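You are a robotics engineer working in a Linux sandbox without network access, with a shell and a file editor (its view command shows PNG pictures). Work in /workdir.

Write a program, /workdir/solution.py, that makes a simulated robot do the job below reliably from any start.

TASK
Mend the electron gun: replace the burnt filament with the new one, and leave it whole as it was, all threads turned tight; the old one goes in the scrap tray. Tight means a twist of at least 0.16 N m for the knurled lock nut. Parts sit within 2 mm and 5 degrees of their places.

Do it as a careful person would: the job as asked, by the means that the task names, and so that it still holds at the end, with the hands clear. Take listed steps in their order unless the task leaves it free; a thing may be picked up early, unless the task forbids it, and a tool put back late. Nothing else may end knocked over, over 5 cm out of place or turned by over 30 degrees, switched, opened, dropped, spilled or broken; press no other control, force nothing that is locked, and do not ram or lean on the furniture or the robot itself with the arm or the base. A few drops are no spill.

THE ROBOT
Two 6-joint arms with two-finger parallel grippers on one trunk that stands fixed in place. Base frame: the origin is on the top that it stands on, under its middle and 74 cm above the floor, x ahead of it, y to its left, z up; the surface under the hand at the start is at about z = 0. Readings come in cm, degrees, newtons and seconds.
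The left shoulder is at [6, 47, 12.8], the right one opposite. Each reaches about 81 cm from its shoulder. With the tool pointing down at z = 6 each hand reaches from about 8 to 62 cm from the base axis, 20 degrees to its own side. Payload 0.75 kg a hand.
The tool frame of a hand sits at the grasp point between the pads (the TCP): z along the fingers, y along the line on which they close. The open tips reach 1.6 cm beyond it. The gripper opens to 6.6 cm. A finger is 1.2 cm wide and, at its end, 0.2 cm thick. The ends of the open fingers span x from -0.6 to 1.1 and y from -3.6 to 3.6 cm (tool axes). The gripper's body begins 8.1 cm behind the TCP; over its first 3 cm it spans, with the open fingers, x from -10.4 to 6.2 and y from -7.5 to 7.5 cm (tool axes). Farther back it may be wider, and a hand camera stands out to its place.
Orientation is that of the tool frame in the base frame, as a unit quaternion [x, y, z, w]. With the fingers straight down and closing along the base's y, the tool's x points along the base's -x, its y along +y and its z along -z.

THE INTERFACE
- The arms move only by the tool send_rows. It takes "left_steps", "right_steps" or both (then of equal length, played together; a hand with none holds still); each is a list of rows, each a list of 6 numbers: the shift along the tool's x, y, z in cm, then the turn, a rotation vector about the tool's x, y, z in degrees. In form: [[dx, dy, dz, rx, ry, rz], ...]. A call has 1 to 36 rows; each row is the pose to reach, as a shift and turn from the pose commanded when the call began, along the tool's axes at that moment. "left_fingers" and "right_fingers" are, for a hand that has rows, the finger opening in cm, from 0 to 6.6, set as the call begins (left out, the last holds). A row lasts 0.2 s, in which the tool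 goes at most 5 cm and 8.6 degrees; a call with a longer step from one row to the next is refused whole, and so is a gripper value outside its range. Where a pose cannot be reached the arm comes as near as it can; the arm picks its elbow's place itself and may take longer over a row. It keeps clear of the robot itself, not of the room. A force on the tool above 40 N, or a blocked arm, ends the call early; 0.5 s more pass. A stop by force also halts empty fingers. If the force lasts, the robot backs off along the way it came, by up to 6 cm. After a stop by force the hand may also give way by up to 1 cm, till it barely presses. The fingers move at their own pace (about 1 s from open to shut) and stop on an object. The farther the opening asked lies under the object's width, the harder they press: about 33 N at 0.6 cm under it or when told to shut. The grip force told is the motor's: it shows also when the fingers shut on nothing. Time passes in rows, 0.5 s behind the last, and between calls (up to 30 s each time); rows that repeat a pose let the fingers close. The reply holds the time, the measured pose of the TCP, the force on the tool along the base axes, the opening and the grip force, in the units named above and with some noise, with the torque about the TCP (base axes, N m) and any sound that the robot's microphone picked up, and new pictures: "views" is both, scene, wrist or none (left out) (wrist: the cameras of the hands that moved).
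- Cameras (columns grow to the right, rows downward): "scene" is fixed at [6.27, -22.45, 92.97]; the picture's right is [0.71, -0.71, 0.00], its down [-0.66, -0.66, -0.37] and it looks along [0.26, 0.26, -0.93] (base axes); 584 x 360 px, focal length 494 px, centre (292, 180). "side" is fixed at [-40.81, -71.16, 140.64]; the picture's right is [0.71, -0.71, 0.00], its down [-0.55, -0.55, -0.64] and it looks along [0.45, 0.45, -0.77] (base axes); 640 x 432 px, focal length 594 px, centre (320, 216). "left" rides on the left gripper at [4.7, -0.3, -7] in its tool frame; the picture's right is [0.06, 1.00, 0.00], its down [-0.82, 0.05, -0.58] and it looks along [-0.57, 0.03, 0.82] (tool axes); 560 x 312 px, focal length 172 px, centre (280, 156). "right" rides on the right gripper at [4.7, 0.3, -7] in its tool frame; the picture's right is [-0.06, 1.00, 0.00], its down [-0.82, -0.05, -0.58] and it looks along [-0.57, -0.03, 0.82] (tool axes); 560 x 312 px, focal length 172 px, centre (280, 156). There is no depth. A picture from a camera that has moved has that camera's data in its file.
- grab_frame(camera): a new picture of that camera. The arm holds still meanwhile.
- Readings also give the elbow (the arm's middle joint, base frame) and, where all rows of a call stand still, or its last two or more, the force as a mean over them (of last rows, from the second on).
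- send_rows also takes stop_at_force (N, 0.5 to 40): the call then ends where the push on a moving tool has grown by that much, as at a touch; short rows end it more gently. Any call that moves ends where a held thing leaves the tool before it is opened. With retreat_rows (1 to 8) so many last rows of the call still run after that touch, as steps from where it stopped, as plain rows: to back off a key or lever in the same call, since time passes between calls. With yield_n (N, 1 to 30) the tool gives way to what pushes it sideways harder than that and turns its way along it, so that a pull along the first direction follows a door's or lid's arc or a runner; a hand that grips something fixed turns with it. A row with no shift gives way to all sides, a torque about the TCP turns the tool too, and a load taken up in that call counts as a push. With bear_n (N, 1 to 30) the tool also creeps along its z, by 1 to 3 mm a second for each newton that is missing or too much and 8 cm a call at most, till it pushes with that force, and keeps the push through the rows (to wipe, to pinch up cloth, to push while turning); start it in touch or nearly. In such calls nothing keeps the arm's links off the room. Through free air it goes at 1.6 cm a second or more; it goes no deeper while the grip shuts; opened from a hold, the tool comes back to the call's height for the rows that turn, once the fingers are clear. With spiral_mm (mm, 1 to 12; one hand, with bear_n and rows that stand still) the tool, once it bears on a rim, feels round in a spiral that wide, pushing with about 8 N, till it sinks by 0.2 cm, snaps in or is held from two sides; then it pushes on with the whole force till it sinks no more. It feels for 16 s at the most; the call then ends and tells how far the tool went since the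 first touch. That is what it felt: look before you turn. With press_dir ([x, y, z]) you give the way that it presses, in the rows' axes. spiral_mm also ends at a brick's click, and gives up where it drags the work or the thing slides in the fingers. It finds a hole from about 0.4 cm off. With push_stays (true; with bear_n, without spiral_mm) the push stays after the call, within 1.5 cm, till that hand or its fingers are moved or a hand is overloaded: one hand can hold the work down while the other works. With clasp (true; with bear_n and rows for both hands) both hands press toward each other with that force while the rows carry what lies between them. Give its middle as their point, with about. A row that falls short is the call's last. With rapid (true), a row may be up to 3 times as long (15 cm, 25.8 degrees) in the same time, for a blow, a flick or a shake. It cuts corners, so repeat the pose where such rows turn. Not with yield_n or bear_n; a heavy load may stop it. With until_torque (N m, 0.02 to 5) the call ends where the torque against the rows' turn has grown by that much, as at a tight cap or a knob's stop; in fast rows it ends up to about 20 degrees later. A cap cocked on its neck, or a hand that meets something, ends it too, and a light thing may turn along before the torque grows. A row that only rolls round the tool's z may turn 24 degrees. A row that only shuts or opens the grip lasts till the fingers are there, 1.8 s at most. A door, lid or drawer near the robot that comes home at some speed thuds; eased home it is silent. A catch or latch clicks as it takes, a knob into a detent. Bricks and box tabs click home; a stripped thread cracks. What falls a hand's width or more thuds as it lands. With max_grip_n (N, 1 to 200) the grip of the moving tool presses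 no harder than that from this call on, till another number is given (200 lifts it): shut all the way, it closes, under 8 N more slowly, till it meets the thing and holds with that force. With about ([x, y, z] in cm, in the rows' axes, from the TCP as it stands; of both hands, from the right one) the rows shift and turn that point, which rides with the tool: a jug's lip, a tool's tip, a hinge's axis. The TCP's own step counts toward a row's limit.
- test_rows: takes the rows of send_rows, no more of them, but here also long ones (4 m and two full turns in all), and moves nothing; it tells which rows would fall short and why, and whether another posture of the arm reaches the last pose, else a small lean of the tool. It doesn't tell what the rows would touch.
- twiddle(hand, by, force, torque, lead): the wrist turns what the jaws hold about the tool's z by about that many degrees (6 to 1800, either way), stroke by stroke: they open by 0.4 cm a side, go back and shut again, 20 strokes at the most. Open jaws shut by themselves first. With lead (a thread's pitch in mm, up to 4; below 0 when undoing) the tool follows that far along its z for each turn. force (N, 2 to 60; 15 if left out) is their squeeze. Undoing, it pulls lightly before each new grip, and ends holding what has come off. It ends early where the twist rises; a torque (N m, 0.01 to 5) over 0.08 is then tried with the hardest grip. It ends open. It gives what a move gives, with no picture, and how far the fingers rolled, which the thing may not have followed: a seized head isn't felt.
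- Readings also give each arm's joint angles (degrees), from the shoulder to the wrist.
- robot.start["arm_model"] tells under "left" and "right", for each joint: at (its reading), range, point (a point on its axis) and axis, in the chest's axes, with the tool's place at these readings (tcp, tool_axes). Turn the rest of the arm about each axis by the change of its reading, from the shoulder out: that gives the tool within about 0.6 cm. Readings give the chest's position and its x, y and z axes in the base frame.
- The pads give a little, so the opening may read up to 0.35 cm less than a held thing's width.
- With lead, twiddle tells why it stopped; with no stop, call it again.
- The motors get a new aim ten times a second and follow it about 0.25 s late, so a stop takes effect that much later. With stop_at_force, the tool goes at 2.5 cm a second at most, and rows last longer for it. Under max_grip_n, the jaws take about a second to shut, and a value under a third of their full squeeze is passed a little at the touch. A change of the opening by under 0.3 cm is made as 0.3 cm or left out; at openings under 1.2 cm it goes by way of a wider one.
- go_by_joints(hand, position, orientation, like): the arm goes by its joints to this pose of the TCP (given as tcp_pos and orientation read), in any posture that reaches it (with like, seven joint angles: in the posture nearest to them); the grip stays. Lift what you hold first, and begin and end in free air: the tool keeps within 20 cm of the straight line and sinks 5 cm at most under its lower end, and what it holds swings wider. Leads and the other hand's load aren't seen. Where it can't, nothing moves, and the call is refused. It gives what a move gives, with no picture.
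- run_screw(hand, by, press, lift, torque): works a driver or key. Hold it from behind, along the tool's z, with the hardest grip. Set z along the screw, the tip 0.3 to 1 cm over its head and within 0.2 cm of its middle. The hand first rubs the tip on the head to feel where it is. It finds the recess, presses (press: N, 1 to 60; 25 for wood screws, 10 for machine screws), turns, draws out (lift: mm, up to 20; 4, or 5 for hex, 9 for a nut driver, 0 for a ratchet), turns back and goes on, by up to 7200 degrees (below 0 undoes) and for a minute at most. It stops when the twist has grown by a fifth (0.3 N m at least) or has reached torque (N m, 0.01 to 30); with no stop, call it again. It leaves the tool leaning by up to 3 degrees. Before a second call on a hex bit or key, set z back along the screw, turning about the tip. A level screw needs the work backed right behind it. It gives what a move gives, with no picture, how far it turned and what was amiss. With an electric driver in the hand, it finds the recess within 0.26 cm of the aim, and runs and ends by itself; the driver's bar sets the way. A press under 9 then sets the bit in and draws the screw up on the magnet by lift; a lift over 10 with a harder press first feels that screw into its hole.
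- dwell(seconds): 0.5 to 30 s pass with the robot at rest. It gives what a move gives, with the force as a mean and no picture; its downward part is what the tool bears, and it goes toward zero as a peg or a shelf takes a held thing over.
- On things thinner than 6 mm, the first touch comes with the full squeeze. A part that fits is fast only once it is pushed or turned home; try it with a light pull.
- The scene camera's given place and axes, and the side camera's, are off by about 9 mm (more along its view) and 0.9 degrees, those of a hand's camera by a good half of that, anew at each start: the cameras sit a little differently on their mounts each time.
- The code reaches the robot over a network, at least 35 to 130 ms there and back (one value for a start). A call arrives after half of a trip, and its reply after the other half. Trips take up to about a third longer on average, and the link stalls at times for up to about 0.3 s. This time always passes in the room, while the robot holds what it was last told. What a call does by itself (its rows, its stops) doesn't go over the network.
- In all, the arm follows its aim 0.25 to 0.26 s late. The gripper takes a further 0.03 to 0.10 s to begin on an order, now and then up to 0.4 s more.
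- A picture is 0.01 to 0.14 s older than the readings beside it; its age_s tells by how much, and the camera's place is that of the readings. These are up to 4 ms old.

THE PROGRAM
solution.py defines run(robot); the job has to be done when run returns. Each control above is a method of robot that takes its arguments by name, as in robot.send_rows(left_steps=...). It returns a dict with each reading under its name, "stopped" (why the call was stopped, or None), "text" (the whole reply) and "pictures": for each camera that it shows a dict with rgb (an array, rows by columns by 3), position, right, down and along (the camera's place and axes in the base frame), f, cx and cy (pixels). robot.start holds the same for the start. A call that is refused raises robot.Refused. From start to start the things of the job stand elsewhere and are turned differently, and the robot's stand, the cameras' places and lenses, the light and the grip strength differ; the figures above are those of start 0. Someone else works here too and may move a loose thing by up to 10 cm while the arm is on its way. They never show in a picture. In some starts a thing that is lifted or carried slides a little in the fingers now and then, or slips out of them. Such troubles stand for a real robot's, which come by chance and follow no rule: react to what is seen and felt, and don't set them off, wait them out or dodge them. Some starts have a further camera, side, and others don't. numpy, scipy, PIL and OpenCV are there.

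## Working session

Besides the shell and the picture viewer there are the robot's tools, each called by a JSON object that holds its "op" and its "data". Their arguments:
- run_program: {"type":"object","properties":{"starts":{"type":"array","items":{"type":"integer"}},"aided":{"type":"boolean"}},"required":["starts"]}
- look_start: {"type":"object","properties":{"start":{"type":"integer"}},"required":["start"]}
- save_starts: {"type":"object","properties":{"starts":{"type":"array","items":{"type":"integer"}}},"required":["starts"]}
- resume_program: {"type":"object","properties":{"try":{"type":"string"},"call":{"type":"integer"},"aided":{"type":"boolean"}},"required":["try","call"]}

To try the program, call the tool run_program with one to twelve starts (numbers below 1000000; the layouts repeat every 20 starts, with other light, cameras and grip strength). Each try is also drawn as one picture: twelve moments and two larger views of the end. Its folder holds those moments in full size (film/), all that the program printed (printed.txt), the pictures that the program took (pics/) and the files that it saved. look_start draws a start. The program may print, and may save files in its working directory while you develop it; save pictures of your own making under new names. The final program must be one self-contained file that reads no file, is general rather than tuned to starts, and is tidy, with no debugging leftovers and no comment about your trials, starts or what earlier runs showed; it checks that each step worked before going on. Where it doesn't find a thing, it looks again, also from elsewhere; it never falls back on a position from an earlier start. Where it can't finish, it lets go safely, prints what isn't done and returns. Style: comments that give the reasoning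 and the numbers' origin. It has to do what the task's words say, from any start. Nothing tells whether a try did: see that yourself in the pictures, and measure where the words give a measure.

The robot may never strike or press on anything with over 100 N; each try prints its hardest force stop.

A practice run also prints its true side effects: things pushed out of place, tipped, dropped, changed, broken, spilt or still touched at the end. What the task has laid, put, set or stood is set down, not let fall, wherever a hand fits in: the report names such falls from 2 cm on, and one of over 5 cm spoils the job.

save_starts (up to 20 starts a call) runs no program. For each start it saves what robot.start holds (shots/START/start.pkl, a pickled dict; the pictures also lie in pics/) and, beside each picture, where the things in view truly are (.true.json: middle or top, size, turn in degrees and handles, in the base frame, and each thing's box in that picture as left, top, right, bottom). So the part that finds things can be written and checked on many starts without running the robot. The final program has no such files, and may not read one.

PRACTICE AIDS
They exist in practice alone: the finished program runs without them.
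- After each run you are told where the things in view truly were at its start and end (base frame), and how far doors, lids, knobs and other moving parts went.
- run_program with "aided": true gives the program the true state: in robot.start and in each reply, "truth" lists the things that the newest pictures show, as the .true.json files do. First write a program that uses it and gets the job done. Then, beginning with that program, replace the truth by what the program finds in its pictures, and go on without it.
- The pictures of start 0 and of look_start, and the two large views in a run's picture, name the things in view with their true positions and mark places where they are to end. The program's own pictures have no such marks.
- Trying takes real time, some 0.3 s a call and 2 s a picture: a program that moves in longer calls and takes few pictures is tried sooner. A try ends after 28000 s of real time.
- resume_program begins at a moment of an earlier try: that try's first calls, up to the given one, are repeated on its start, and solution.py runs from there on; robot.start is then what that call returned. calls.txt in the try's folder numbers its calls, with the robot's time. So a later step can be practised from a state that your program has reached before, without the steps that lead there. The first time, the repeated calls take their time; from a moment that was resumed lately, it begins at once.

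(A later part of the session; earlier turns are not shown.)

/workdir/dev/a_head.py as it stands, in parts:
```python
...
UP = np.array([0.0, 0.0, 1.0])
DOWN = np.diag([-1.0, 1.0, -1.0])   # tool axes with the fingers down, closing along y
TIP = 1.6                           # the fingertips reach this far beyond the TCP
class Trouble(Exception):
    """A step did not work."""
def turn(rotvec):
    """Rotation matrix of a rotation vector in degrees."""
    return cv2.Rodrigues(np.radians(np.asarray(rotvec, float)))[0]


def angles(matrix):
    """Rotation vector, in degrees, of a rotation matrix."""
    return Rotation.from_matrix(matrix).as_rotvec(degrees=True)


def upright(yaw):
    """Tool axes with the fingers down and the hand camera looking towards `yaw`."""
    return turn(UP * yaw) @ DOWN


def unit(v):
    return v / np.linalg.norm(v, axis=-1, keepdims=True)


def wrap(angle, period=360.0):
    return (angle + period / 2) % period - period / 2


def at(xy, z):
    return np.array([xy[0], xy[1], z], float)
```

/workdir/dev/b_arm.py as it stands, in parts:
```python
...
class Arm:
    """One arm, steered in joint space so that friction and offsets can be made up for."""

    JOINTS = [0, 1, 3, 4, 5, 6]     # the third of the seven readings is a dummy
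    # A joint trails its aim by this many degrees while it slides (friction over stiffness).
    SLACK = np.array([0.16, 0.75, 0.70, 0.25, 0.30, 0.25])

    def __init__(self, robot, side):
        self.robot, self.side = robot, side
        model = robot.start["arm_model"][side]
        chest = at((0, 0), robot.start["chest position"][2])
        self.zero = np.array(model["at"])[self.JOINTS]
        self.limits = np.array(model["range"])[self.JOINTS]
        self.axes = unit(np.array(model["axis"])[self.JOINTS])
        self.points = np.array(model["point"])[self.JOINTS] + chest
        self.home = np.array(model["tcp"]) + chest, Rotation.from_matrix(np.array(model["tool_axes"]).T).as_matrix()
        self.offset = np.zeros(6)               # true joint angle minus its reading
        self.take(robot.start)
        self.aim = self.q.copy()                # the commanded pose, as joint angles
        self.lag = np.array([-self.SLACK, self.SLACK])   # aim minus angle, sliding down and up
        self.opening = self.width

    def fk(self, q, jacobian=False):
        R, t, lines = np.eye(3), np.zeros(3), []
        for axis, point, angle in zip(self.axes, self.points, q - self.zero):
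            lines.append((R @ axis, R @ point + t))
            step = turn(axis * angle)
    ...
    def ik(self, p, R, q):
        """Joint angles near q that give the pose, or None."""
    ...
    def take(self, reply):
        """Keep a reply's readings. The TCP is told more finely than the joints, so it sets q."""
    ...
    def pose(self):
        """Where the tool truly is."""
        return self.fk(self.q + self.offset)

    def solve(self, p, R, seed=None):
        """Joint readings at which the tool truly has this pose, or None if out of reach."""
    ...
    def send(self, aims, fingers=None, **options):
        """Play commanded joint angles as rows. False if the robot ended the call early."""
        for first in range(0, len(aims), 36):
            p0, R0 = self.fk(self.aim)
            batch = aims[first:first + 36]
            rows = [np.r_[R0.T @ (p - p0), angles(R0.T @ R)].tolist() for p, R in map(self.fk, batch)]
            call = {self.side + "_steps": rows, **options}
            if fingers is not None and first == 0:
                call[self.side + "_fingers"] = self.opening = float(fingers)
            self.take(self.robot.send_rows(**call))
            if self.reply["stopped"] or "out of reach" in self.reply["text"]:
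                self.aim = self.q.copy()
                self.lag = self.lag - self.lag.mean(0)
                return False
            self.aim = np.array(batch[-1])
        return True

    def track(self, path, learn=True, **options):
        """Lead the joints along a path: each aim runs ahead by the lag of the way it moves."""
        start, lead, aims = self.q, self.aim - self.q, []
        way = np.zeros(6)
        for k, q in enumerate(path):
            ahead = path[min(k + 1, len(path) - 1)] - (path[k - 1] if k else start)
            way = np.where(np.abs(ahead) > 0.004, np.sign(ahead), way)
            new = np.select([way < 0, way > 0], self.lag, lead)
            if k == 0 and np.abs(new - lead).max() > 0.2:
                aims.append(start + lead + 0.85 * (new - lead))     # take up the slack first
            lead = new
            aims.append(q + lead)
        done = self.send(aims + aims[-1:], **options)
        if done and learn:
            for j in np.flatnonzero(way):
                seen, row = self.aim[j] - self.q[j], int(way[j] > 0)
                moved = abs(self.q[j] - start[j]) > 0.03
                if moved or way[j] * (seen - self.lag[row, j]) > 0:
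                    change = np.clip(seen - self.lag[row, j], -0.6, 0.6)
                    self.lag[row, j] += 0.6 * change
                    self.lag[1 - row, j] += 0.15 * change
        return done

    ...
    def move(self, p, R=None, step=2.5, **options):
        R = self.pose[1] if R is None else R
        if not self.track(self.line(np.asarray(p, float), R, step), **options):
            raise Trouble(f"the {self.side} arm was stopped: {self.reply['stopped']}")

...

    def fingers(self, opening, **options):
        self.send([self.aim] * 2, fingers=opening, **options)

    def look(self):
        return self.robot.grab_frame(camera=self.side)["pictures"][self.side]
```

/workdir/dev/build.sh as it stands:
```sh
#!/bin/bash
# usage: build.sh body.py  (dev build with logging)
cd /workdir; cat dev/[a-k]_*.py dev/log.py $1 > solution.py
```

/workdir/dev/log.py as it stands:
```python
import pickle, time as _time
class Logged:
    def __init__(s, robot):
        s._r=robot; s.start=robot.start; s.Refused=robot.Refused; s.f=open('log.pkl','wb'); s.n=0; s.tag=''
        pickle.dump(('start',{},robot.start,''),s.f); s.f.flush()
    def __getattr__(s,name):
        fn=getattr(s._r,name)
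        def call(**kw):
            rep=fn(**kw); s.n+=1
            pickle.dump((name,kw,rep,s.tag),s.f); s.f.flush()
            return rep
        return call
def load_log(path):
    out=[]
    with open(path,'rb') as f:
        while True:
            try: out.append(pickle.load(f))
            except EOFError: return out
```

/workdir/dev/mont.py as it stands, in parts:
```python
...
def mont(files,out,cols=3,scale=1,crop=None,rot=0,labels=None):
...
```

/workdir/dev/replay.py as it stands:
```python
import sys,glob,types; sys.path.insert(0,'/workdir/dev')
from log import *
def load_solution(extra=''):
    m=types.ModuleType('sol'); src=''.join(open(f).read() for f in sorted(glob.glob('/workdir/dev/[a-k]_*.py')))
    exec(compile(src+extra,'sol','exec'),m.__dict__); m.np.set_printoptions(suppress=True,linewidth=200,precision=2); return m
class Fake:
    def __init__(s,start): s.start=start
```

```bash
cd /workdir; cat > /tmp/body.py <<'E'
np.set_printoptions(suppress=True,linewidth=200,precision=2)
def run(robot):
    robot=Logged(robot)
    A=Arm(robot,'right')
    rng=np.random.default_rng(0)
    R=upright(0); p0=np.array([23,-14,9.])
    A.move(p0+UP*3,R)
    A.take(robot.go_by_joints(hand='right',position=(p0+UP*3).tolist(),orientation=Rotation.from_matrix(R).as_quat().tolist()))
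    print([l for l in A.reply['text'].split('\n') if not l.startswith(('left','right_','chest'))])
    A.aim=A.solve(p0+UP*3,R)
    rad=unit(at(p0[:2]-[6,-47],0)); tan=np.cross(UP,rad); B=np.array([rad,tan,UP])
    def raw(pts): A.send([A.solve(p,R) for p in pts])
    for name,slant,shares in (('fast',1,np.linspace(0,1,5)[1:]),('slow',1,np.linspace(0,1,13)[1:]),('ease',1,1-np.linspace(1,0,11)[1:]**2),('slow-',-1,np.linspace(0,1,13)[1:]),('fast-',-1,np.linspace(0,1,5)[1:])):
        E=[];Q=[];E2=[]
        for k in range(8):
            p=p0+rng.uniform(-.3,.3,3); s=p+UP*2.5+tan*slant
            raw([s,s,s]+[s+(p-s)*x for x in shares]+[p]); E.append(B@(A.pose[0]-p)); Q.append(A.aim-A.q)
            raw([p-UP*x for x in (.2,.4,.6,.6)]); E2.append(B@(A.pose[0]-p+UP*.6)-E[-1])
        print(name,np.mean(E,0),np.std(E,0),'then',np.mean(E2,0),np.std(E2,0),'lag',np.mean(Q,0),np.std(Q,0))
E
dev/build.sh /tmp/body.py
```

```text
(no output)
```

{"op": "run_program", "data": {"starts": [0,1]}}

```text
start 0: the program ran to its end; ended at 181 s after 82 calls; force stops 0; side effects: none; picture: runs/007_start0/film.png
truly, at the start (base frame, cm): new filament middle [31.5, -6.7, 1.5], turned -143.0 degrees; dust cap middle [23.0, -0.5, 9.3], turned -90.0 degrees; knurled lock nut middle [23.0, -0.5, 7.3], turned -90.0 degrees; scrap top [36.1, 7.0, 0.4], turned -90.0 degrees; leaflet middle [55.2, -6.0, 13.3], turned -88.0 degrees; filament holder middle [24.0, 13.5, 0.8], turned -91.0 degrees; scrap tray middle [36.1, 7.0, 1.3], turned -90.0 degrees
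truly, at the end (base frame, cm): new filament middle [31.5, -6.7, 1.5], turned -143.0 degrees; dust cap middle [23.0, -0.5, 9.3], turned -90.0 degrees; knurled lock nut middle [23.0, -0.5, 7.3], turned -90.0 degrees; scrap top [36.1, 7.0, 0.4], turned -90.0 degrees; scrap tray middle [36.1, 7.0, 1.3], turned -90.0 degrees; filament holder middle [24.0, 13.5, 0.8], turned -91.0 degrees; leaflet middle [55.2, -6.0, 13.3], turned -88.0 degrees
['t: 3.8']
fast [-0.12  0.18 -0.23] [0.06 0.04 0.06] then [ 0.   -0.02 -0.02] [0.08 0.02 0.06] lag [-0.35 -0.16 -0.26  0.14  0.12 -0.27] [0.06 0.11 0.19 0.01 0.14 0.08]
slow [-0.11  0.2  -0.25] [0.05 0.04 0.04] then [-0.   -0.03  0.01] [0.06 0.05 0.06] lag [-0.32 -0.27 -0.16  0.02  0.01 -0.22] [0.06 0.12 0.15 0.08 0.08 0.07]
ease [-0.12  0.2  -0.27] [0.03 0.03 0.04] then [ 0.03 -0.03  0.03] [0.05 0.03 0.04] lag [-0.28 -0.3  -0.17 -0.05 -0.01 -0.15] [0.05 0.06 0.12 0.01 0.13 0.06]
slow- [-0.12 -0.17 -0.25] [0.04 0.03 0.04] then [0.   0.05 0.02] [0.06 0.05 0.07] lag [ 0.3  -0.26 -0.17 -0.06 -0.01  0.4 ] [0.05 0.06 0.12 0.01 0.1  0.05]
fast- [-0.14 -0.14 -0.23] [0.05 0.06 0.05] then [0.01 0.05 0.02] [0.04 0.05 0.08] lag [ 0.24 -0.21 -0.19 -0.06 -0.04  0.34] [0.09 0.11 0.11 0.01 0.08 0.08]

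start 1: the program ran to its end; ended at 184 s after 82 calls; force stops 0; side effects: none; picture: runs/007_start1/film.png
truly, at the start (base frame, cm): new filament middle [32.3, -2.4, 1.5], turned -5.0 degrees; dust cap middle [23.0, -0.5, 9.3], turned -90.0 degrees; knurled lock nut middle [23.0, -0.5, 7.3], turned -90.0 degrees; scrap top [36.0, 22.6, 0.4], turned -84.0 degrees; leaflet middle [53.5, -10.6, 13.3], turned -84.0 degrees; filament holder middle [23.1, 17.3, 0.8], turned -82.0 degrees; scrap tray middle [36.0, 22.6, 1.3], turned -84.0 degrees
truly, at the end (base frame, cm): new filament middle [32.3, -2.4, 1.5], turned -5.0 degrees; dust cap middle [23.0, -0.5, 9.3], turned -90.0 degrees; knurled lock nut middle [23.0, -0.5, 7.3], turned -90.0 degrees; scrap top [36.0, 22.6, 0.4], turned -84.0 degrees; filament holder middle [23.1, 17.3, 0.8], turned -82.0 degrees; leaflet middle [53.5, -10.6, 13.3], turned -84.0 degrees; scrap tray middle [36.0, 22.6, 1.3], turned -84.0 degrees
['t: 3.8']
fast [-0.1   0.13 -0.2 ] [0.08 0.11 0.08] then [ 0.02 -0.04  0.02] [0.08 0.06 0.09] lag [-0.22 -0.33  0.04  0.05 -0.27 -0.17] [0.17 0.14 0.18 0.08 0.15 0.18]
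slow [-0.07  0.17 -0.22] [0.05 0.07 0.06] then [ 0.   -0.04  0.03] [0.1  0.04 0.07] lag [-0.25 -0.39  0.07 -0.04 -0.24 -0.19] [0.11 0.12 0.11 0.01 0.11 0.11]
ease [-0.08  0.2  -0.21] [0.04 0.02 0.03] then [-0.01 -0.05  0.03] [0.06 0.04 0.06] lag [-0.28 -0.4   0.1  -0.05 -0.3  -0.23] [0.04 0.06 0.1  0.01 0.06 0.07]
slow- [-0.09 -0.14 -0.2 ] [0.03 0.06 0.06] then [-0.02  0.03  0.  ] [0.04 0.04 0.08] lag [ 0.25 -0.35  0.06 -0.05 -0.29  0.38] [0.09 0.07 0.1  0.01 0.11 0.1 ]
fast- [-0.1  -0.16 -0.19] [0.07 0.05 0.12] then [-0.02  0.04 -0.03] [0.06 0.04 0.1 ] lag [ 0.27 -0.33  0.05 -0.05 -0.28  0.41] [0.07 0.13 0.24 0.01 0.22 0.09]
```

```bash
cd /workdir
python3 - <<'E'
s=open('dev/b_arm.py').read()
a=s.index("    def track("); b=s.index("    def fingers(")
new='''    def track(self, path, **options):
        """Lead the joints along a path: each aim runs ahead by the slack of the way it moves."""
        start, lead, aims = self.q, self.aim - self.q, []
        way = np.zeros(6)
        for k, q in enumerate(path):
            ahead = path[min(k + 2, len(path) - 1)] - (path[k - 1] if k else start)
            way = np.where(np.abs(ahead) > 0.05, np.sign(ahead), way)
            new = self.bias + way * self.SLACK
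            if k == 0 and np.abs(new - lead).max() > 0.5:
                aims.append(start + lead + 0.8 * (new - lead))      # take up the slack first
            aims.append(q + new)
        done = self.send(aims + aims[-1:], **options)
        if done:
            slid = np.abs(path[-1] - path[max(0, len(path) - 5)]) > 0.4
            self.bias += slid * 0.5 * np.clip(path[-1] - self.q, -0.5, 0.5)
        return done

    def line(self, p, R, step=2.5, spin=7.0, start=None):
        """Joint path of a straight move that eases out, which makes its end repeatable."""
        q = self.q if start is None else start
        p0, R0 = self.fk(q + self.offset)
        swing = angles(R @ R0.T)
        length = max(np.linalg.norm(p - p0) / step, np.linalg.norm(swing) / spin)
        speeds = [0.5] + [1.0] * int(np.ceil(length - 2)) + [0.75, 0.5, 0.25, 0.08]
        path = []
        for share in np.cumsum(speeds) / np.sum(speeds):
            q = self.solve(p0 + share * (p - p0), turn(swing * share) @ R0, q)
            if q is None:
                raise Trouble(f"the {self.side} arm cannot reach {np.round(p, 1)}")
            path.append(q)
        return path

    def move(self, p, R=None, step=2.5, **options):
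        R = self.pose[1] if R is None else R
        if not self.track(self.line(np.asarray(p, float), R, step), **options):
            raise Trouble(f"the {self.side} arm was stopped: {self.reply['stopped']}")

    def approach(self, p, R, within=0.04, drop=1.5, tries=5):
        """Come down on a pose, and again with the miss taken off until it is near enough.

        Small steps make the joints stick and slip by a millimetre. The same eased, slanting
        stroke, in which the waist slides too, ends alike to 0.3 mm.
        """
        radial = unit(at(p - self.points[0], 0))
        across = np.cross(UP, radial)
        goal = self.solve(p, R)
        start = None if goal is None else self.solve(p + UP * drop + 0.5 * across, R, goal)
        if start is None:
            raise Trouble(f"the {self.side} arm cannot reach {np.round(p, 1)}")
        stroke = [start + (goal - start) * (1 - s ** 2) for s in np.linspace(1, 0, 9)[1:]]
        slack = self.SLACK * np.clip((goal - start) / 0.3, -1, 1)
        for attempt in range(tries):
            back = [q + self.bias for q in self.line(*self.fk(start + self.offset))]
            aims = [q + self.bias + slack + self.trim for q in stroke]
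            if not self.send(back + aims + aims[-1:]):
                raise Trouble(f"the {self.side} arm was stopped: {self.reply['stopped']}")
            here, axes, J = self.fk(self.q + self.offset, True)
            miss = np.r_[p - here, angles(R @ axes.T)]
            # Joints that slid are trimmed; the others have stuck and cannot be relied on.
            slid = np.abs(goal - start) > 0.25
            weight = np.array([1, 1, 0.7, 0.1, 0.1, 0.1])
            A = (J * weight[:, None])[:, slid]
            change = np.linalg.solve(A.T @ A + 1e-3 * np.eye(slid.sum()), A.T @ (miss * weight))
            self.trim[slid] += (0.8 if attempt == 0 else 0.6) * np.clip(change, -0.7, 0.7)
            if np.linalg.norm(miss[:2]) < within and abs(miss[2]) < 4 * within:
                break
        return miss[:3]

    def shift(self, by, step=0.15, **options):
        """Go on by a short way with the lead of the joints kept as it is."""
        p, R = self.fk(self.aim + self.offset)
        count = int(np.ceil(np.linalg.norm(by) / step)) + 1
        shares = 1 - np.linspace(1, 0, count + 1)[1:] ** 1.5
        return self.send([self.ik(p + s * np.asarray(by), R, self.aim + self.offset) - self.offset
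                          for s in shares], **options)

'''
s=s[:a]+new+s[b:]
s=s.replace("""        self.lag = np.array([-self.SLACK, self.SLACK])   # aim minus angle, sliding down and up
""","""        self.bias = np.zeros(6)                 # aim minus angle at which a joint feels no pull
        self.trim = np.zeros(6)                 # what the last approaches fell short by
""").replace("self.lag = self.lag - self.lag.mean(0)","self.bias = np.zeros(6)").replace("[0.16, 0.75, 0.70, 0.25, 0.30, 0.25]","[0.22, 0.55, 0.45, 0.15, 0.12, 0.25]")
s=s.replace("""        self.opening = self.width
""","""        self.opening = self.width
        picture = robot.start["pictures"][side]
        p, R = self.home
        self.mount = R.T @ (picture["position"] - p), R.T @ camera_axes(picture)
        self.mount_error = np.zeros(6)          # the camera's shift and turn, in tool axes
""")
s=s.replace("""    def look(self):
        return self.robot.grab_frame(camera=self.side)["pictures"][self.side]
""","""    def look(self):
        return HandView(self.robot.grab_frame(camera=self.side)["pictures"][self.side], self)
""")
open('dev/b_arm.py','w').write(s)
E
cat > dev/c_view.py <<'E'

# ------------------------------------------------------------------ pictures

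def camera_axes(picture):
    return Rotation.from_matrix(np.array([picture[k] for k in ("right", "down", "along")]).T).as_matrix()


class View:
    """A picture with the place and axes of its camera."""

    def __init__(self, picture):
        self.rgb = np.asarray(picture["rgb"])[..., :3]
        self.f = picture["f"]
        self.centre = np.array([picture["cx"], picture["cy"]]) - 0.5    # pixels count from their middles
        self.place, self.axes = np.array(picture["position"], float), camera_axes(picture)

    def project(self, points):
        local = (np.asarray(points) - self.place) @ self.axes
        return local[..., :2] / np.maximum(local[..., 2:], 1e-3) * self.f + self.centre

    def ray(self, pixels):
        flat = (np.asarray(pixels, float) - self.centre) / self.f
        return unit(np.concatenate([flat, np.ones(flat.shape[:-1] + (1,))], -1) @ self.axes.T)

    def on_level(self, pixels, z):
        """Where the pixels' rays meet the height z."""
        rays = self.ray(pixels)
        return self.place + rays * (z - self.place[2]) / np.minimum(rays[..., 2:], -1e-3)

    def scale(self, point):
        """Pixels to the centimetre at a point."""
        return self.f / ((np.asarray(point) - self.place) @ self.axes[:, 2])

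    def inside(self, pixels, margin=0):
        height, width = self.rgb.shape[:2]
        return ((pixels >= margin) & (pixels <= np.array([width, height]) - 1 - margin)).all(-1)

    def sample(self, pixels, image=None):
        image = self.rgb.astype(np.float32) if image is None else image
        where = np.asarray(pixels, np.float32).reshape(-1, 2)
        planes = [ndimage.map_coordinates(plane, where.T[::-1], order=1, mode="nearest")
                  for plane in np.atleast_3d(image).transpose(2, 0, 1)]
        return np.stack(planes, -1).reshape(np.shape(pixels)[:-1] + image.shape[2:])


class HandView(View):
    """A hand camera's picture; its place follows the arm's calibration."""

    def __init__(self, picture, arm):
        super().__init__(picture)
        self.arm = arm
        R = self.axes @ arm.mount[1].T
        self.q = arm.ik(self.place - R @ arm.mount[0], R, arm.q)
        self.width = arm.width
        self.update()

    def update(self):
        arm = self.arm
        self.tcp, self.tool = arm.fk(self.q + arm.offset)
        self.place = self.tcp + self.tool @ (arm.mount[0] + arm.mount_error[:3])
        self.axes = self.tool @ turn(arm.mount_error[3:]) @ arm.mount[1]


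def patches(mask, least=4):
    """The pixels (column, row) of each connected patch of a mask."""
    labels, _ = ndimage.label(mask)
    for k, box in enumerate(ndimage.find_objects(labels)):
        rows, columns = np.nonzero(labels[box] == k + 1)
        if len(rows) >= least:
            yield np.c_[columns + box[1].start, rows + box[0].start]


def colour_mask(rgb, name):
    r, g, b = rgb.astype(np.float32).transpose(2, 0, 1)
    if name == "red":
        return (r > 60) & (r > 1.55 * g) & (r > 1.5 * b) & (g < 1.35 * b + 10)
    if name == "yellow":
        return (r > 70) & (g > 0.6 * r) & (g < 1.15 * r) & (b < 0.55 * g)
    return (b > 70) & (b > 1.45 * r) & (b > 1.15 * g)


def bright_spots(view):
    """Middles and areas of the small bright patches that have an even, dark ground all round."""
    grey = view.rgb.min(2).astype(np.float32)
    ground = cv2.morphologyEx(cv2.GaussianBlur(grey, (0, 0), 1), cv2.MORPH_OPEN, np.ones((27, 27)))
    found = []
    for pixels in patches(grey > 1.35 * ground + 30, 10):
        low, high = pixels.min(0) - 4, pixels.max(0) + 5
        if len(pixels) > 600 or not view.inside(np.array([low, high])).all():
            continue
        window = grey[low[1]:high[1], low[0]:high[0]]
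        core = np.zeros(window.shape, bool)
        core[tuple((pixels - low).T[::-1])] = True
        near = ndimage.binary_dilation(core, iterations=2)
        ring = window[ndimage.binary_dilation(near) & ~near]
        dark, bright = np.median(ring), np.median(window[core])
        if np.abs(np.percentile(ring, [4, 96]) - dark).max() > 0.3 * (bright - dark):
            continue
        share = np.clip((window - dark) / (bright - dark) / 0.6 - 0.2, 0, 1) * near
        found.append([*(low + ndimage.center_of_mass(share)[::-1]), share.sum()])
    return np.array(found).reshape(-1, 3)

E
cat > dev/d_calib.py <<'E'

# ------------------------------------------------------------------ the gun as a calibration target

SCREWS = np.array([[-3.8, -5.2], [-3.8, 5.2], [3.8, 5.2], [3.8, -5.2]])   # on the gun's plate
SCREW_Z, SCREW_RADIUS = 1.2, 0.48
CAP_TOP, CAP_RADIUS = 10.3, 2.35


class Survey:
    """Fits the gun's place, the joints' offsets and the cameras' mounts to the plate's screws."""

    # Spread of the unknowns: six joint offsets (degrees), the mount's shift (cm) and turn.
    SPREAD = np.array([2.0] * 6 + [0.4] * 3 + [0.5] * 3)

    def __init__(self, xy):
        self.xy, self.yaw = np.array(xy[:2], float), 0.0
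        self.sights = []        # (view, which screws, their pixels)
        self.touches = []       # (arm, joint readings, height of the fingertips)

    def screws(self):
        return at(self.xy, 0) + np.c_[SCREWS, [SCREW_Z] * 4] @ turn(UP * self.yaw).T

    def candidates(self, view):
        """The bright spots that are as large as a screw's head, and where they lie."""
        spots = bright_spots(view)
        points = view.on_level(spots[:, :2], SCREW_Z)
        slant = np.abs(view.ray(spots[:, :2])[:, 2]) / (view.ray(spots[:, :2]) @ view.axes[:, 2])
        size = np.sqrt(spots[:, 2] / np.pi / slant) / view.scale(points) / SCREW_RADIUS
        good = (size > 0.75) & (size < 1.45) & (np.linalg.norm(points[:, :2] - self.xy, axis=1) < 13)
        return spots[good, :2], points[good, :2]

    def recognise(self, view):
        """Match the screws in a picture whose camera may still be 2 cm and 6 degrees off."""
        pixels, points = self.candidates(view)
        first, best = not self.sights, None
        for count in (4, 3):
            for spots in itertools.permutations(range(len(points)), count):
                for which in itertools.combinations(range(4), count):
                    seen, model = points[list(spots)] @ [1, 1j], SCREWS[list(which)] @ [1, 1j]
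                    a, b = seen - seen.mean(), model - model.mean()
                    spin = np.vdot(b, a) / np.vdot(b, b)
                    middle = seen.mean() - spin * model.mean()
                    yaw = np.angle(spin, deg=True)
                    # The plate looks the same after half a turn: keep to one of the two.
                    if abs(wrap(yaw - self.yaw)) > (90 if first else 15) or not 0.8 < abs(spin) < 1.25:
                        continue
                    off, miss = abs(middle - self.xy @ [1, 1j]), np.abs(a - spin * b).max()
                    cost = miss + 0.05 * off + 0.3 * (4 - count)
                    if miss < 0.55 and off < 4.5 and (best is None or cost < best[0]):
                        best = cost, np.array(which), pixels[list(spots)], middle, yaw
        if best is None:
            return False
        if first:
            self.xy, self.yaw = np.array([best[3].real, best[3].imag]), best[4]
        self.sights.append((view, best[1], best[2]))
        return True

    def match(self, view, gate):
        """Take the screws that lie within `gate` cm of where they are expected."""
        pixels, points = self.candidates(view)
        if len(points) == 0:
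            return False
        apart = np.linalg.norm(self.screws()[:, None, :2] - points, axis=2)
        which = np.flatnonzero(apart.min(1) < gate)
        if len(which):
            self.sights.append((view, which, pixels[apart.argmin(1)[which]]))
        return len(which) > 0

    def fit(self):
        """Solve for all unknowns; returns each screw sighting's miss in pixels."""
        arms = list(dict.fromkeys(view.arm for view, _, _ in self.sights))

        def misses(x):
            self.xy, self.yaw = x[:2].copy(), x[2]
            for arm, own in zip(arms, x[3:].reshape(-1, 12)):
                arm.offset, arm.mount_error = own[:6].copy(), own[6:].copy()
            screws, out = self.screws(), []
            for view, which, pixels in self.sights:
                view.update()
                out.append((view.project(screws[which]) - pixels).ravel() / 0.2)
            for arm, q, z in self.touches:
                p, R = arm.fk(q + arm.offset)
                out.append([(p[2] + TIP * R[2, 2] - z) / 0.02])
            return np.concatenate(out + [(x[3:].reshape(-1, 12) / self.SPREAD).ravel()])

        x = np.concatenate([self.xy, [self.yaw]] + [np.r_[a.offset, a.mount_error] for a in arms])
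        x = least_squares(misses, x, loss="soft_l1", f_scale=2.0, max_nfev=25, ftol=1e-4).x
        count = sum(len(which) for _, which, _ in self.sights)
        return 0.2 * np.linalg.norm(misses(x)[:2 * count].reshape(-1, 2), axis=1)


def find_dust_cap(view):
    """The red cap: a red patch of its size with dark mat round it, unlike those on the leaflet."""
    grey, best = view.rgb.min(2).astype(np.float32), None
    for pixels in patches(ndimage.binary_opening(colour_mask(view.rgb, "red")), 25):
        point = view.on_level(pixels.mean(0), CAP_TOP - 0.6)
        radius = np.sqrt(len(pixels) / np.pi) / view.scale(point)
        if not 1.7 < radius < 3.3 or np.linalg.norm(point[:2]) > 60:
            continue
        around = np.linspace(0, 2 * np.pi, 48, endpoint=False)
        ring = view.project(at(point, 0) + 9.5 * np.c_[np.cos(around), np.sin(around), 0 * around])
        paper = np.mean(view.sample(ring, grey)) / view.rgb[pixels[:, 1], pixels[:, 0], 0].mean()
        if best is None or paper < best[0]:
            best = paper, point[:2]
    return None if best is None else best[1]

E
cat > /tmp/t.py <<'E'
import sys; sys.path.insert(0,'/workdir/dev')
from replay import *
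import json
S=load_solution(); np=S.np
for s in range(20):
    d=pickle.load(open(f'shots/{s}/start.pkl','rb')); T={t['name']:t for t in json.load(open(f'shots/{s}/pics/000_scene.true.json'))['things']}
    o=[S.find_dust_cap(S.View(d['pictures'][c])) for c in('scene','side')]
    print(s,[None if x is None else (x-T['dust cap']['centre'][:2]).round(1).tolist() for x in o],end='; ')
Lg=load_log('runs/004_start0/log.pkl'); rb=Fake(Lg[0][2]); arms={k:S.Arm(rb,k) for k in('left','right')}
sv=S.Survey([24,0.5]); n={'left':0,'right':0}
for name,kw,rep,tag in Lg[1:]:
    if 't' in rep:
        for a in arms.values(): a.take(rep)
    else:
        k=kw['camera']; v=S.HandView(rep['pictures'][k],arms[k]); n[k]+=1
        if n[k]>28: break
        ok=sv.recognise(v) if n[k]<3 else sv.match(v,.8)
        if n[k] in (1,2,5,10,14,18,28):
            e=sv.fit(); print('\n',k,n[k],ok,len(e),np.median(e).round(2),e.max().round(2),sv.xy,round(sv.yaw,2),arms[k].offset,arms[k].mount_error,end='')
E
time python3 /tmp/t.py
```

```text
0 [[-0.2, 0.2], [-0.3, 0.9]]; 1 [[0.5, 0.3], [0.7, -0.2]]; 2 [[-0.6, 1.6], [-0.2, -1.6]]; 3 [[-0.5, -0.3], [0.7, 2.1]]; 4 [[0.6, 0.5], [-0.7, -1.3]]; 5 [[-0.2, -1.3], [-0.4, -0.7]]; 6 [[-1.4, 1.0], [1.1, -0.4]]; 7 [[1.1, -0.0], [-0.2, -0.1]]; 8 [[-0.6, -0.6], [-0.8, 0.1]]; 9 [[-0.2, -2.1], [-0.6, -1.0]]; 10 [[-0.6, -1.5], [0.7, 0.2]]; 11 [[0.2, -0.2], [0.1, -0.6]]; 12 [[0.4, -0.8], [-0.7, -0.9]]; 13 [[0.5, 0.5], [-1.2, -1.7]]; 14 [[1.2, 0.6], [1.8, 2.5]]; 15 [[-1.6, -0.6], [0.3, -0.8]]; 16 [[-1.0, -0.9], [0.9, 2.1]]; 17 [[1.6, 1.3], [0.3, 0.1]]; 18 [[-1.4, 0.2], [0.3, 0.1]]; 19 [[0.3, 1.1], [0.9, -0.8]]; 
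 right 1 True 4 0.04 0.08 [23.   -0.35] 0.84 [ 0.    0.24  0.19 -0.52  0.11  0.01] [ 0.    0.    0.01  0.02 -0.03  0.  ]
 right 2 True 8 0.06 0.09 [22.95 -0.24] 0.82 [-0.    0.53 -0.53 -0.41  0.6   0.02] [-0.   -0.01  0.12  0.03  0.04  0.  ]
 right 5 True 19 0.09 0.49 [23.04 -0.52] -0.39 [-0.    0.29 -0.16 -0.94  0.6   1.15] [-0.01 -0.04  0.1  -0.08  0.5   0.07]
 right 10 True 36 0.11 0.49 [23.   -0.64] -0.15 [-0.    0.14 -0.07 -0.87  0.51  0.89] [ 0.04 -0.12  0.21  0.12  0.39  0.07]
 right 14 True 47 0.12 0.49 [23.09 -0.67] -0.18 [ 0.    0.16 -0.08 -1.    0.5   0.93] [-0.02 -0.15  0.19  0.09  0.53  0.08]
 right 18 True 58 0.12 0.47 [23.01 -0.71] -0.16 [ 0.    0.08 -0.08 -0.91  0.62  0.92] [ 0.03 -0.16  0.26  0.07  0.4   0.08]
 right 28 True 83 0.15 0.59 [22.99 -0.7 ] -0.3 [-0.    0.11 -0.16 -0.86  0.7   1.03] [ 0.01 -0.17  0.28  0.03  0.46  0.08]
 left 1 True 86 0.15 0.59 [22.11 -0.38] 0.78 [-0.23  0.52  0.83 -0.52  0.81 -0.74] [-0.03  0.04  0.   -0.04 -0.    0.04]
 left 2 True 90 0.15 0.59 [21.81 -0.28] 1.15 [-0.23  1.43 -1.   -0.28  2.82 -0.38] [-0.04 -0.04  0.17 -0.06  0.35  0.03]
 left 5 True 99 0.15 0.6 [22.1  -0.37] 0.8 [-0.83  0.67 -0.07 -0.19  3.03 -1.23] [-0.02 -0.71  0.36  0.13  0.15  0.14]
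 left 10 True 113 0.16 1.32 [22.35 -0.44] 0.5 [-0.54  0.5  -0.24 -0.18  2.77 -1.24] [-0.46 -0.5   0.6  -0.07  0.27  0.13]
 left 14 True 123 0.16 1.45 [22.35 -0.44] 0.5 [-0.54  0.55 -0.25 -0.22  2.77 -1.23] [-0.45 -0.49  0.56 -0.05  0.28  0.13]
 left 18 True 134 0.17 1.39 [22.35 -0.42] 0.5 [-0.51  0.36 -0.26 -0.25  2.85 -1.2 ] [-0.47 -0.48  0.72 -0.    0.29  0.13]
 left 28 True 158 0.22 7.63 [22.4  -0.29] 0.5 [-0.49  0.49 -0.38 -0.46  3.13 -1.21] [-0.6  -0.42  0.66  0.2   0.72  0.12]
real	0m7.336s
user	0m7.529s
sys	0m0.196s
```

```bash
cd /workdir; cat > dev/x_dev.py <<'E'
np.set_printoptions(suppress=True,linewidth=200,precision=2)
def truth(robot,cam='scene',names=None):
    r=robot.grab_frame(camera=cam)
    for t in r.get('truth',[]):
        if t['name'] not in('scrap','leaflet','scrap tray','filament holder','curing box door') and (names is None or any(n in t['name'] for n in names)):
            print('   T',t['name'],t.get('centre'),t.get('size'),t.get('yaw'),t.get('tilt'),t.get('foot_top_z'))
def sh(A,tag=''):
    p,R=A.pose; print(tag,p,'tilt',angles(R@upright(np.degrees(np.arctan2(-R[1,0],-R[0,0]))).T)[:2],'f',A.force,'tq',A.torque,'w',A.width,A.reply[A.side+'_grip_force'],[l for l in A.reply['text'].split('\n') if not l.startswith(('left_','right_','chest','t:','left joints','right joints'))])
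def calibrate(A,sv):
    g=at(sv.xy,0); sg=1 if A.side=='right' else -1
    poses=[((-1,0,19),0,0,0),((-2,0,14),0,0,0),((0,0,13.5),60*sg,0,0),((0,0,13.5),120*sg,0,0),((0,0,14),30*sg,0,-15*sg),((0,0,13.5),-50*sg,0,0),((-1,0,15),0,15,0),((-3,0,14),0,-15,0),((-1,-8*sg,13),0,0,0),((-3,-10*sg,8),0,0,0),((-3,-10*sg,15),0,0,0)]
    for k,(d,yaw,pit,rol) in enumerate(poses):
        A.move(at(sv.xy,0)+d,turn(UP*yaw)@turn([0,pit,0])@turn([rol,0,0])@DOWN); v=A.look()
        ok=sv.recognise(v) if k<3 else sv.match(v,.7)
        if ok and k in(0,1,2,3,5): sv.fit()
    e=sv.fit(); print('calib',A.side,len(e),np.median(e),e.max(),sv.xy,sv.yaw,A.offset,A.mount_error)
def touch(A,sv,xy):
    A.move(at(xy,8),upright(0),fingers=2.0); A.approach(at(xy,TIP+.7),upright(0),tries=1); A.shift(-UP*.15); f0=A.force[2]
    for i in range(12):
        A.shift(-UP*.15)
        if A.force[2]-f0>4: break
    print('touch',A.pose[0][2]-TIP,f0,A.force[2]); sv.touches.append((A,A.q.copy(),0.0)); A.move(at(xy,6)); e=sv.fit(); print(np.median(e),A.offset,A.mount_error)
def down(A,tag,limit=4,n=14,d=.15):
    f0=A.force[2]; out=[]
    for i in range(n):
        A.shift(-UP*d); out.append((round(A.pose[0][2],2),A.force[2]))
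        if i==0: f0=max(f0,A.force[2])
        if A.force[2]-f0>limit: break
    print(tag,np.array(out).tolist())
def around(A,xy,z,tag,robot):
    robot.tag=tag
    for yaw,pit,dist in((0,0,3),(60,-35,4),(90,-50,4)):
        R=turn(UP*yaw)@turn([0,pit,0])@DOWN
        A.move(at(xy,z)-R[:,2]*dist-R[:,0]*(1.5 if pit else 0)+UP*(1 if pit else 0),R); A.look()
    A.move(at(xy,z+7)+[0,-5,0],upright(0)); robot.tag=''
def save(robot,A,sv):
    pickle.dump(dict(xy=sv.xy,yaw=sv.yaw,offset=A.offset,mount_error=A.mount_error,bias=A.bias,trim=A.trim,aim=A.aim),open('state.pkl','wb'))
E
cat > /tmp/body.py <<'E'
def run(robot):
    robot=Logged(robot)
    A=Arm(robot,'right'); L=Arm(robot,'left')
    L.move([22,38,25],upright(0))
    sv=Survey(find_dust_cap(View(robot.start['pictures']['scene'])))
    calibrate(A,sv); g=sv.xy; R=upright(0)
    touch(A,sv,g+[-3,-15]); g=sv.xy
    A.move(at(g+[-3,-15],15),fingers=6.6); A.move(at(g,14),R); print(A.approach(at(g,10.1),R)); sv.match(A.look(),.5); print(sv.fit()[-2:],sv.xy)
    A.fingers(0); sh(A,'cap'); A.look()
    for z in (10.4,10.7,11,11.5,12,13,15): A.move(at(g,z),R,step=.5); sh(A,'lift')
    A.look(); truth(robot)
    s=g+[-8,-14]; A.move(at(s,15),R); A.approach(at(s,2.6),R,tries=1); A.look(); down(A,'set'); A.fingers(6.6); A.look(); A.move(at(s,16),R)
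    truth(robot)
    around(A,g,10,'nocap',robot)
    A.move(at(g,14),R); print(A.approach(at(g,8.3),R)); A.look(); A.fingers(0); sh(A,'nut'); A.look()
    for yaw in (4,8,12,16,24,40,80,120,180):
        A.move(at(g,8.3+yaw/360*.15),upright(yaw),step=.5); sh(A,'turn %d'%yaw)
    truth(robot,'right'); A.fingers(6.6); A.move(at(g,8.4),R)
    A.take(robot.twiddle(hand='right',by=-720,force=25,lead=-1.5)); sh(A,'tw'); truth(robot,'right')
    save(robot,A,sv)
E
cat dev/x_dev.py /tmp/body.py > /tmp/b2.py; dev/build.sh /tmp/b2.py
```

```text
(no output)
```

{"op": "run_program", "data": {"starts": [0], "aided": true}}

```text
start 0: the program crashed; ended at 164 s after 94 calls; force stops 0; side effects: none; picture: runs/008_start0/film.png
truly, at the start (base frame, cm): new filament middle [31.5, -6.7, 1.5], turned -143.0 degrees; dust cap middle [23.0, -0.5, 9.3], turned -90.0 degrees; knurled lock nut middle [23.0, -0.5, 7.3], turned -90.0 degrees; scrap top [36.1, 7.0, 0.4], turned -90.0 degrees; leaflet middle [55.2, -6.0, 13.3], turned -88.0 degrees; filament holder middle [24.0, 13.5, 0.8], turned -91.0 degrees; scrap tray middle [36.1, 7.0, 1.3], turned -90.0 degrees
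truly, at the end (base frame, cm): new filament middle [31.5, -6.7, 1.5], turned -143.0 degrees; grid cap middle [23.0, -0.6, 8.5], turned -88.0 degrees; dust cap middle [15.4, -14.6, 1.1], turned -90.0 degrees; knurled lock nut middle [23.0, -0.5, 7.4], turned 90.0 degrees; scrap top [36.1, 7.0, 0.4], turned -90.0 degrees; filament holder middle [24.0, 13.5, 0.8], turned -91.0 degrees; scrap tray middle [36.1, 7.0, 1.3], turned -90.0 degrees; leaflet middle [55.2, -6.0, 13.3], turned -88.0 degrees; curing box door middle [45.7, 73.9, 25.2], turned to 0.0 degrees (shut 0.0, open 110.0); curing box middle [35.1, 77.0, 24.5], turned 90.0 degrees
truly, parts that move: curing box door turns from 0 (shut) to 110 (open) degrees: 0 at the start, 0 to 0 on the way, 0 at the end
, 2.6, 3.0] -143.0 0 [0.0, 3.0]
   T grid cap [23.0, -0.6, 8.5] [4.4, 4.4, 2.5] -90.0 0 [7.2, 9.7]
   T dust cap [15.4, -14.6, 1.1] [4.7, 4.7, 2.1] -90.0 0 [0.0, 2.1]
   T knurled lock nut [23.0, -0.5, 7.3] [5.4, 5.4, 1.8] -90.0 0 [6.4, 8.2]
   T curing box [35.1, 77.0, 24.5] [24.0, 20.2, 17.0] 90.0 0 [16.0, 33.0]
[ 0.09 -0.08  0.16]
nut [22.8  -0.7   8.13] tilt [-0.   -0.08] f [-1.51 -1.72  0.59] tq [ 0.21  0.01 -0.09] w 5.33 32.4 []
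turn 4 [22.81 -0.72  8.14] tilt [-0.01  0.04] f [-0.2  2.6 -6.1] tq [ 0.36  0.07 -0.15] w 5.33 33.0 []
turn 8 [22.82 -0.72  8.14] tilt [-0.02  0.04] f [ 1.8  6.6 -4.8] tq [ 0.09  0.15 -0.12] w 5.33 33.6 []
turn 12 [22.82 -0.74  8.14] tilt [-0.04  0.05] f [-0.1  2.2 -5.2] tq [ 0.41  0.11 -0.15] w 5.33 32.6 []
turn 16 [22.82 -0.75  8.14] tilt [-0.05  0.05] f [ 0.3  3.2 -6.1] tq [ 0.38  0.17 -0.12] w 5.33 33.7 []
turn 24 [22.83 -0.78  8.15] tilt [-0.12  0.08] f [ 1.1  1.4 -6.7] tq [ 0.31  0.13 -0.11] w 5.33 33.1 []
turn 40 [22.86 -0.82  8.11] tilt [-0.23  0.14] f [-1.  -0.7 -6.8] tq [ 0.4   0.15 -0.09] w 5.33 32.8 []
turn 80 [22.98 -0.91  8.15] tilt [-0.32  0.09] f [ 1.4  4.1 -4.6] tq [ 0.    0.5  -0.12] w 5.33 32.6 []
turn 120 [23.11 -0.88  8.15] tilt [-0.15 -0.04] f [ 0.8  0.4 -5.8] tq [-0.17  0.28 -0.09] w 5.33 32.6 []
turn 180 [23.22 -0.71  8.17] tilt [ 0.26 -0.3 ] f [ 0.5 -1.2 -9.1] tq [ 0.28  0.09 -0.15] w 5.33 33.1 []
   T new filament [31.5, -6.7, 1.5] [2.6, 2.6, 3.0] -143.0 0 [0.0, 3.0]
   T grid cap [23.0, -0.6, 8.5] [4.4, 4.4, 2.5] -88.0 0 [7.2, 9.7]
   T dust cap [15.4, -14.6, 1.1] [4.7, 4.7, 2.1] -90.0 0 [0.0, 2.1]
   T knurled lock nut [23.0, -0.5, 7.4] [5.4, 5.4, 1.8] 90.0 0 [6.5, 8.3]
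   T curing box [35.1, 77.0, 24.5] [24.0, 20.2, 17.0] 90.0 0 [16.0, 33.0]
Traceback (most recent call last):
  File "solution.py", line 505, in run
    truth(robot,'right'); A.fingers(6.6); A.move(at(g,8.4),R)
                                          ~~~~~~^^^^^^^^^^^^^
  File "solution.py", line 177, in move
    if not self.track(self.line(np.asarray(p, float), R, step), **options):
                      ~~~~~~~~~^^^^^^^^^^^^^^^^^^^^^^^^^^^^^^^
  File "solution.py", line 171, in line
    raise Trouble(f"the {self.side} arm cannot reach {np.round(p, 1)}")
<run_path>.Trouble: the right arm cannot reach [22.9 -0.8  8.4]
```

```bash
cd /workdir; head -16 runs/008_start0/printed.txt | cut -c1-250; python3 -c "
import sys;sys.path.insert(0,'dev');from mont import *
f=sorted(glob.glob('runs/008_start0/pics/*_right.png'))
mont(f[12:],'/tmp/m.png',4,2,(180,20,380,240))"
```

```text
calib right 37 0.14029596254826127 0.5792635818094614 [22.92 -0.79] -0.3598677091395968 [-0.    0.2  -0.14 -0.81  0.86  1.07] [ 0.09 -0.21  0.22 -0.15  0.25  0.09]
touch 0.01925040750036322 3.3 7.5
0.14117350201620957 [-0.    0.22 -0.14 -0.82  0.89  1.07] [ 0.09 -0.23  0.21 -0.19  0.25  0.09]
[0.01 0.07 0.31]
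[0.17 0.98] [22.92 -0.79]
cap [22.9  -0.83  9.8 ] tilt [-0.2  0. ] f [1.15 4.62 2.2 ] tq [-0.05 -0.03 -0.06] w 4.61 32.8 []
lift [22.91 -0.65 10.3 ] tilt [0.11 0.09] f [ 2.   5.  -2.9] tq [ 0.05 -0.08  0.02] w 4.61 33.1 []
lift [22.89 -0.91 10.31] tilt [-0.61  0.15] f [ 2.1  5.2 -2.6] tq [ 0.07 -0.01 -0.05] w 4.61 33.4 []
lift [22.85 -0.85 10.61] tilt [-0.42  0.28] f [ 0.7  2.4 -3.9] tq [ 0.03 -0.11  0.04] w 4.61 32.8 []
lift [22.89 -0.87 11.05] tilt [-0.57  0.23] f [-0.4  0.7 -4.5] tq [ 0.13  0.05 -0.07] w 4.61 32.7 []
lift [22.93 -0.85 11.82] tilt [-0.18 -0.02] f [ 0.7  0.9 -3.6] tq [ 0.06 -0.1   0.02] w 4.61 33.3 []
lift [22.84 -0.85 12.84] tilt [-0.17  0.19] f [ 0.8  1.  -4. ] tq [ 0.06 -0.07 -0.07] w 4.61 32.9 []
lift [22.97 -0.86 14.96] tilt [-0.14 -0.14] f [ 0.1 -0.1 -4.5] tq [0.12 0.   0.09] w 4.61 32.8 []
   T new filament [31.5, -6.7, 1.5] [2.6, 2.6, 3.0] -143.0 0 [0.0, 3.0]
   T grid cap [23.0, -0.6, 8.5] [4.4, 4.4, 2.5] -90.0 0 [7.2, 9.7]
   T dust cap [23.1, -0.6, 14.4] [4.7, 4.7, 2.1] -90.0 0 [13.4, 15.5]
```

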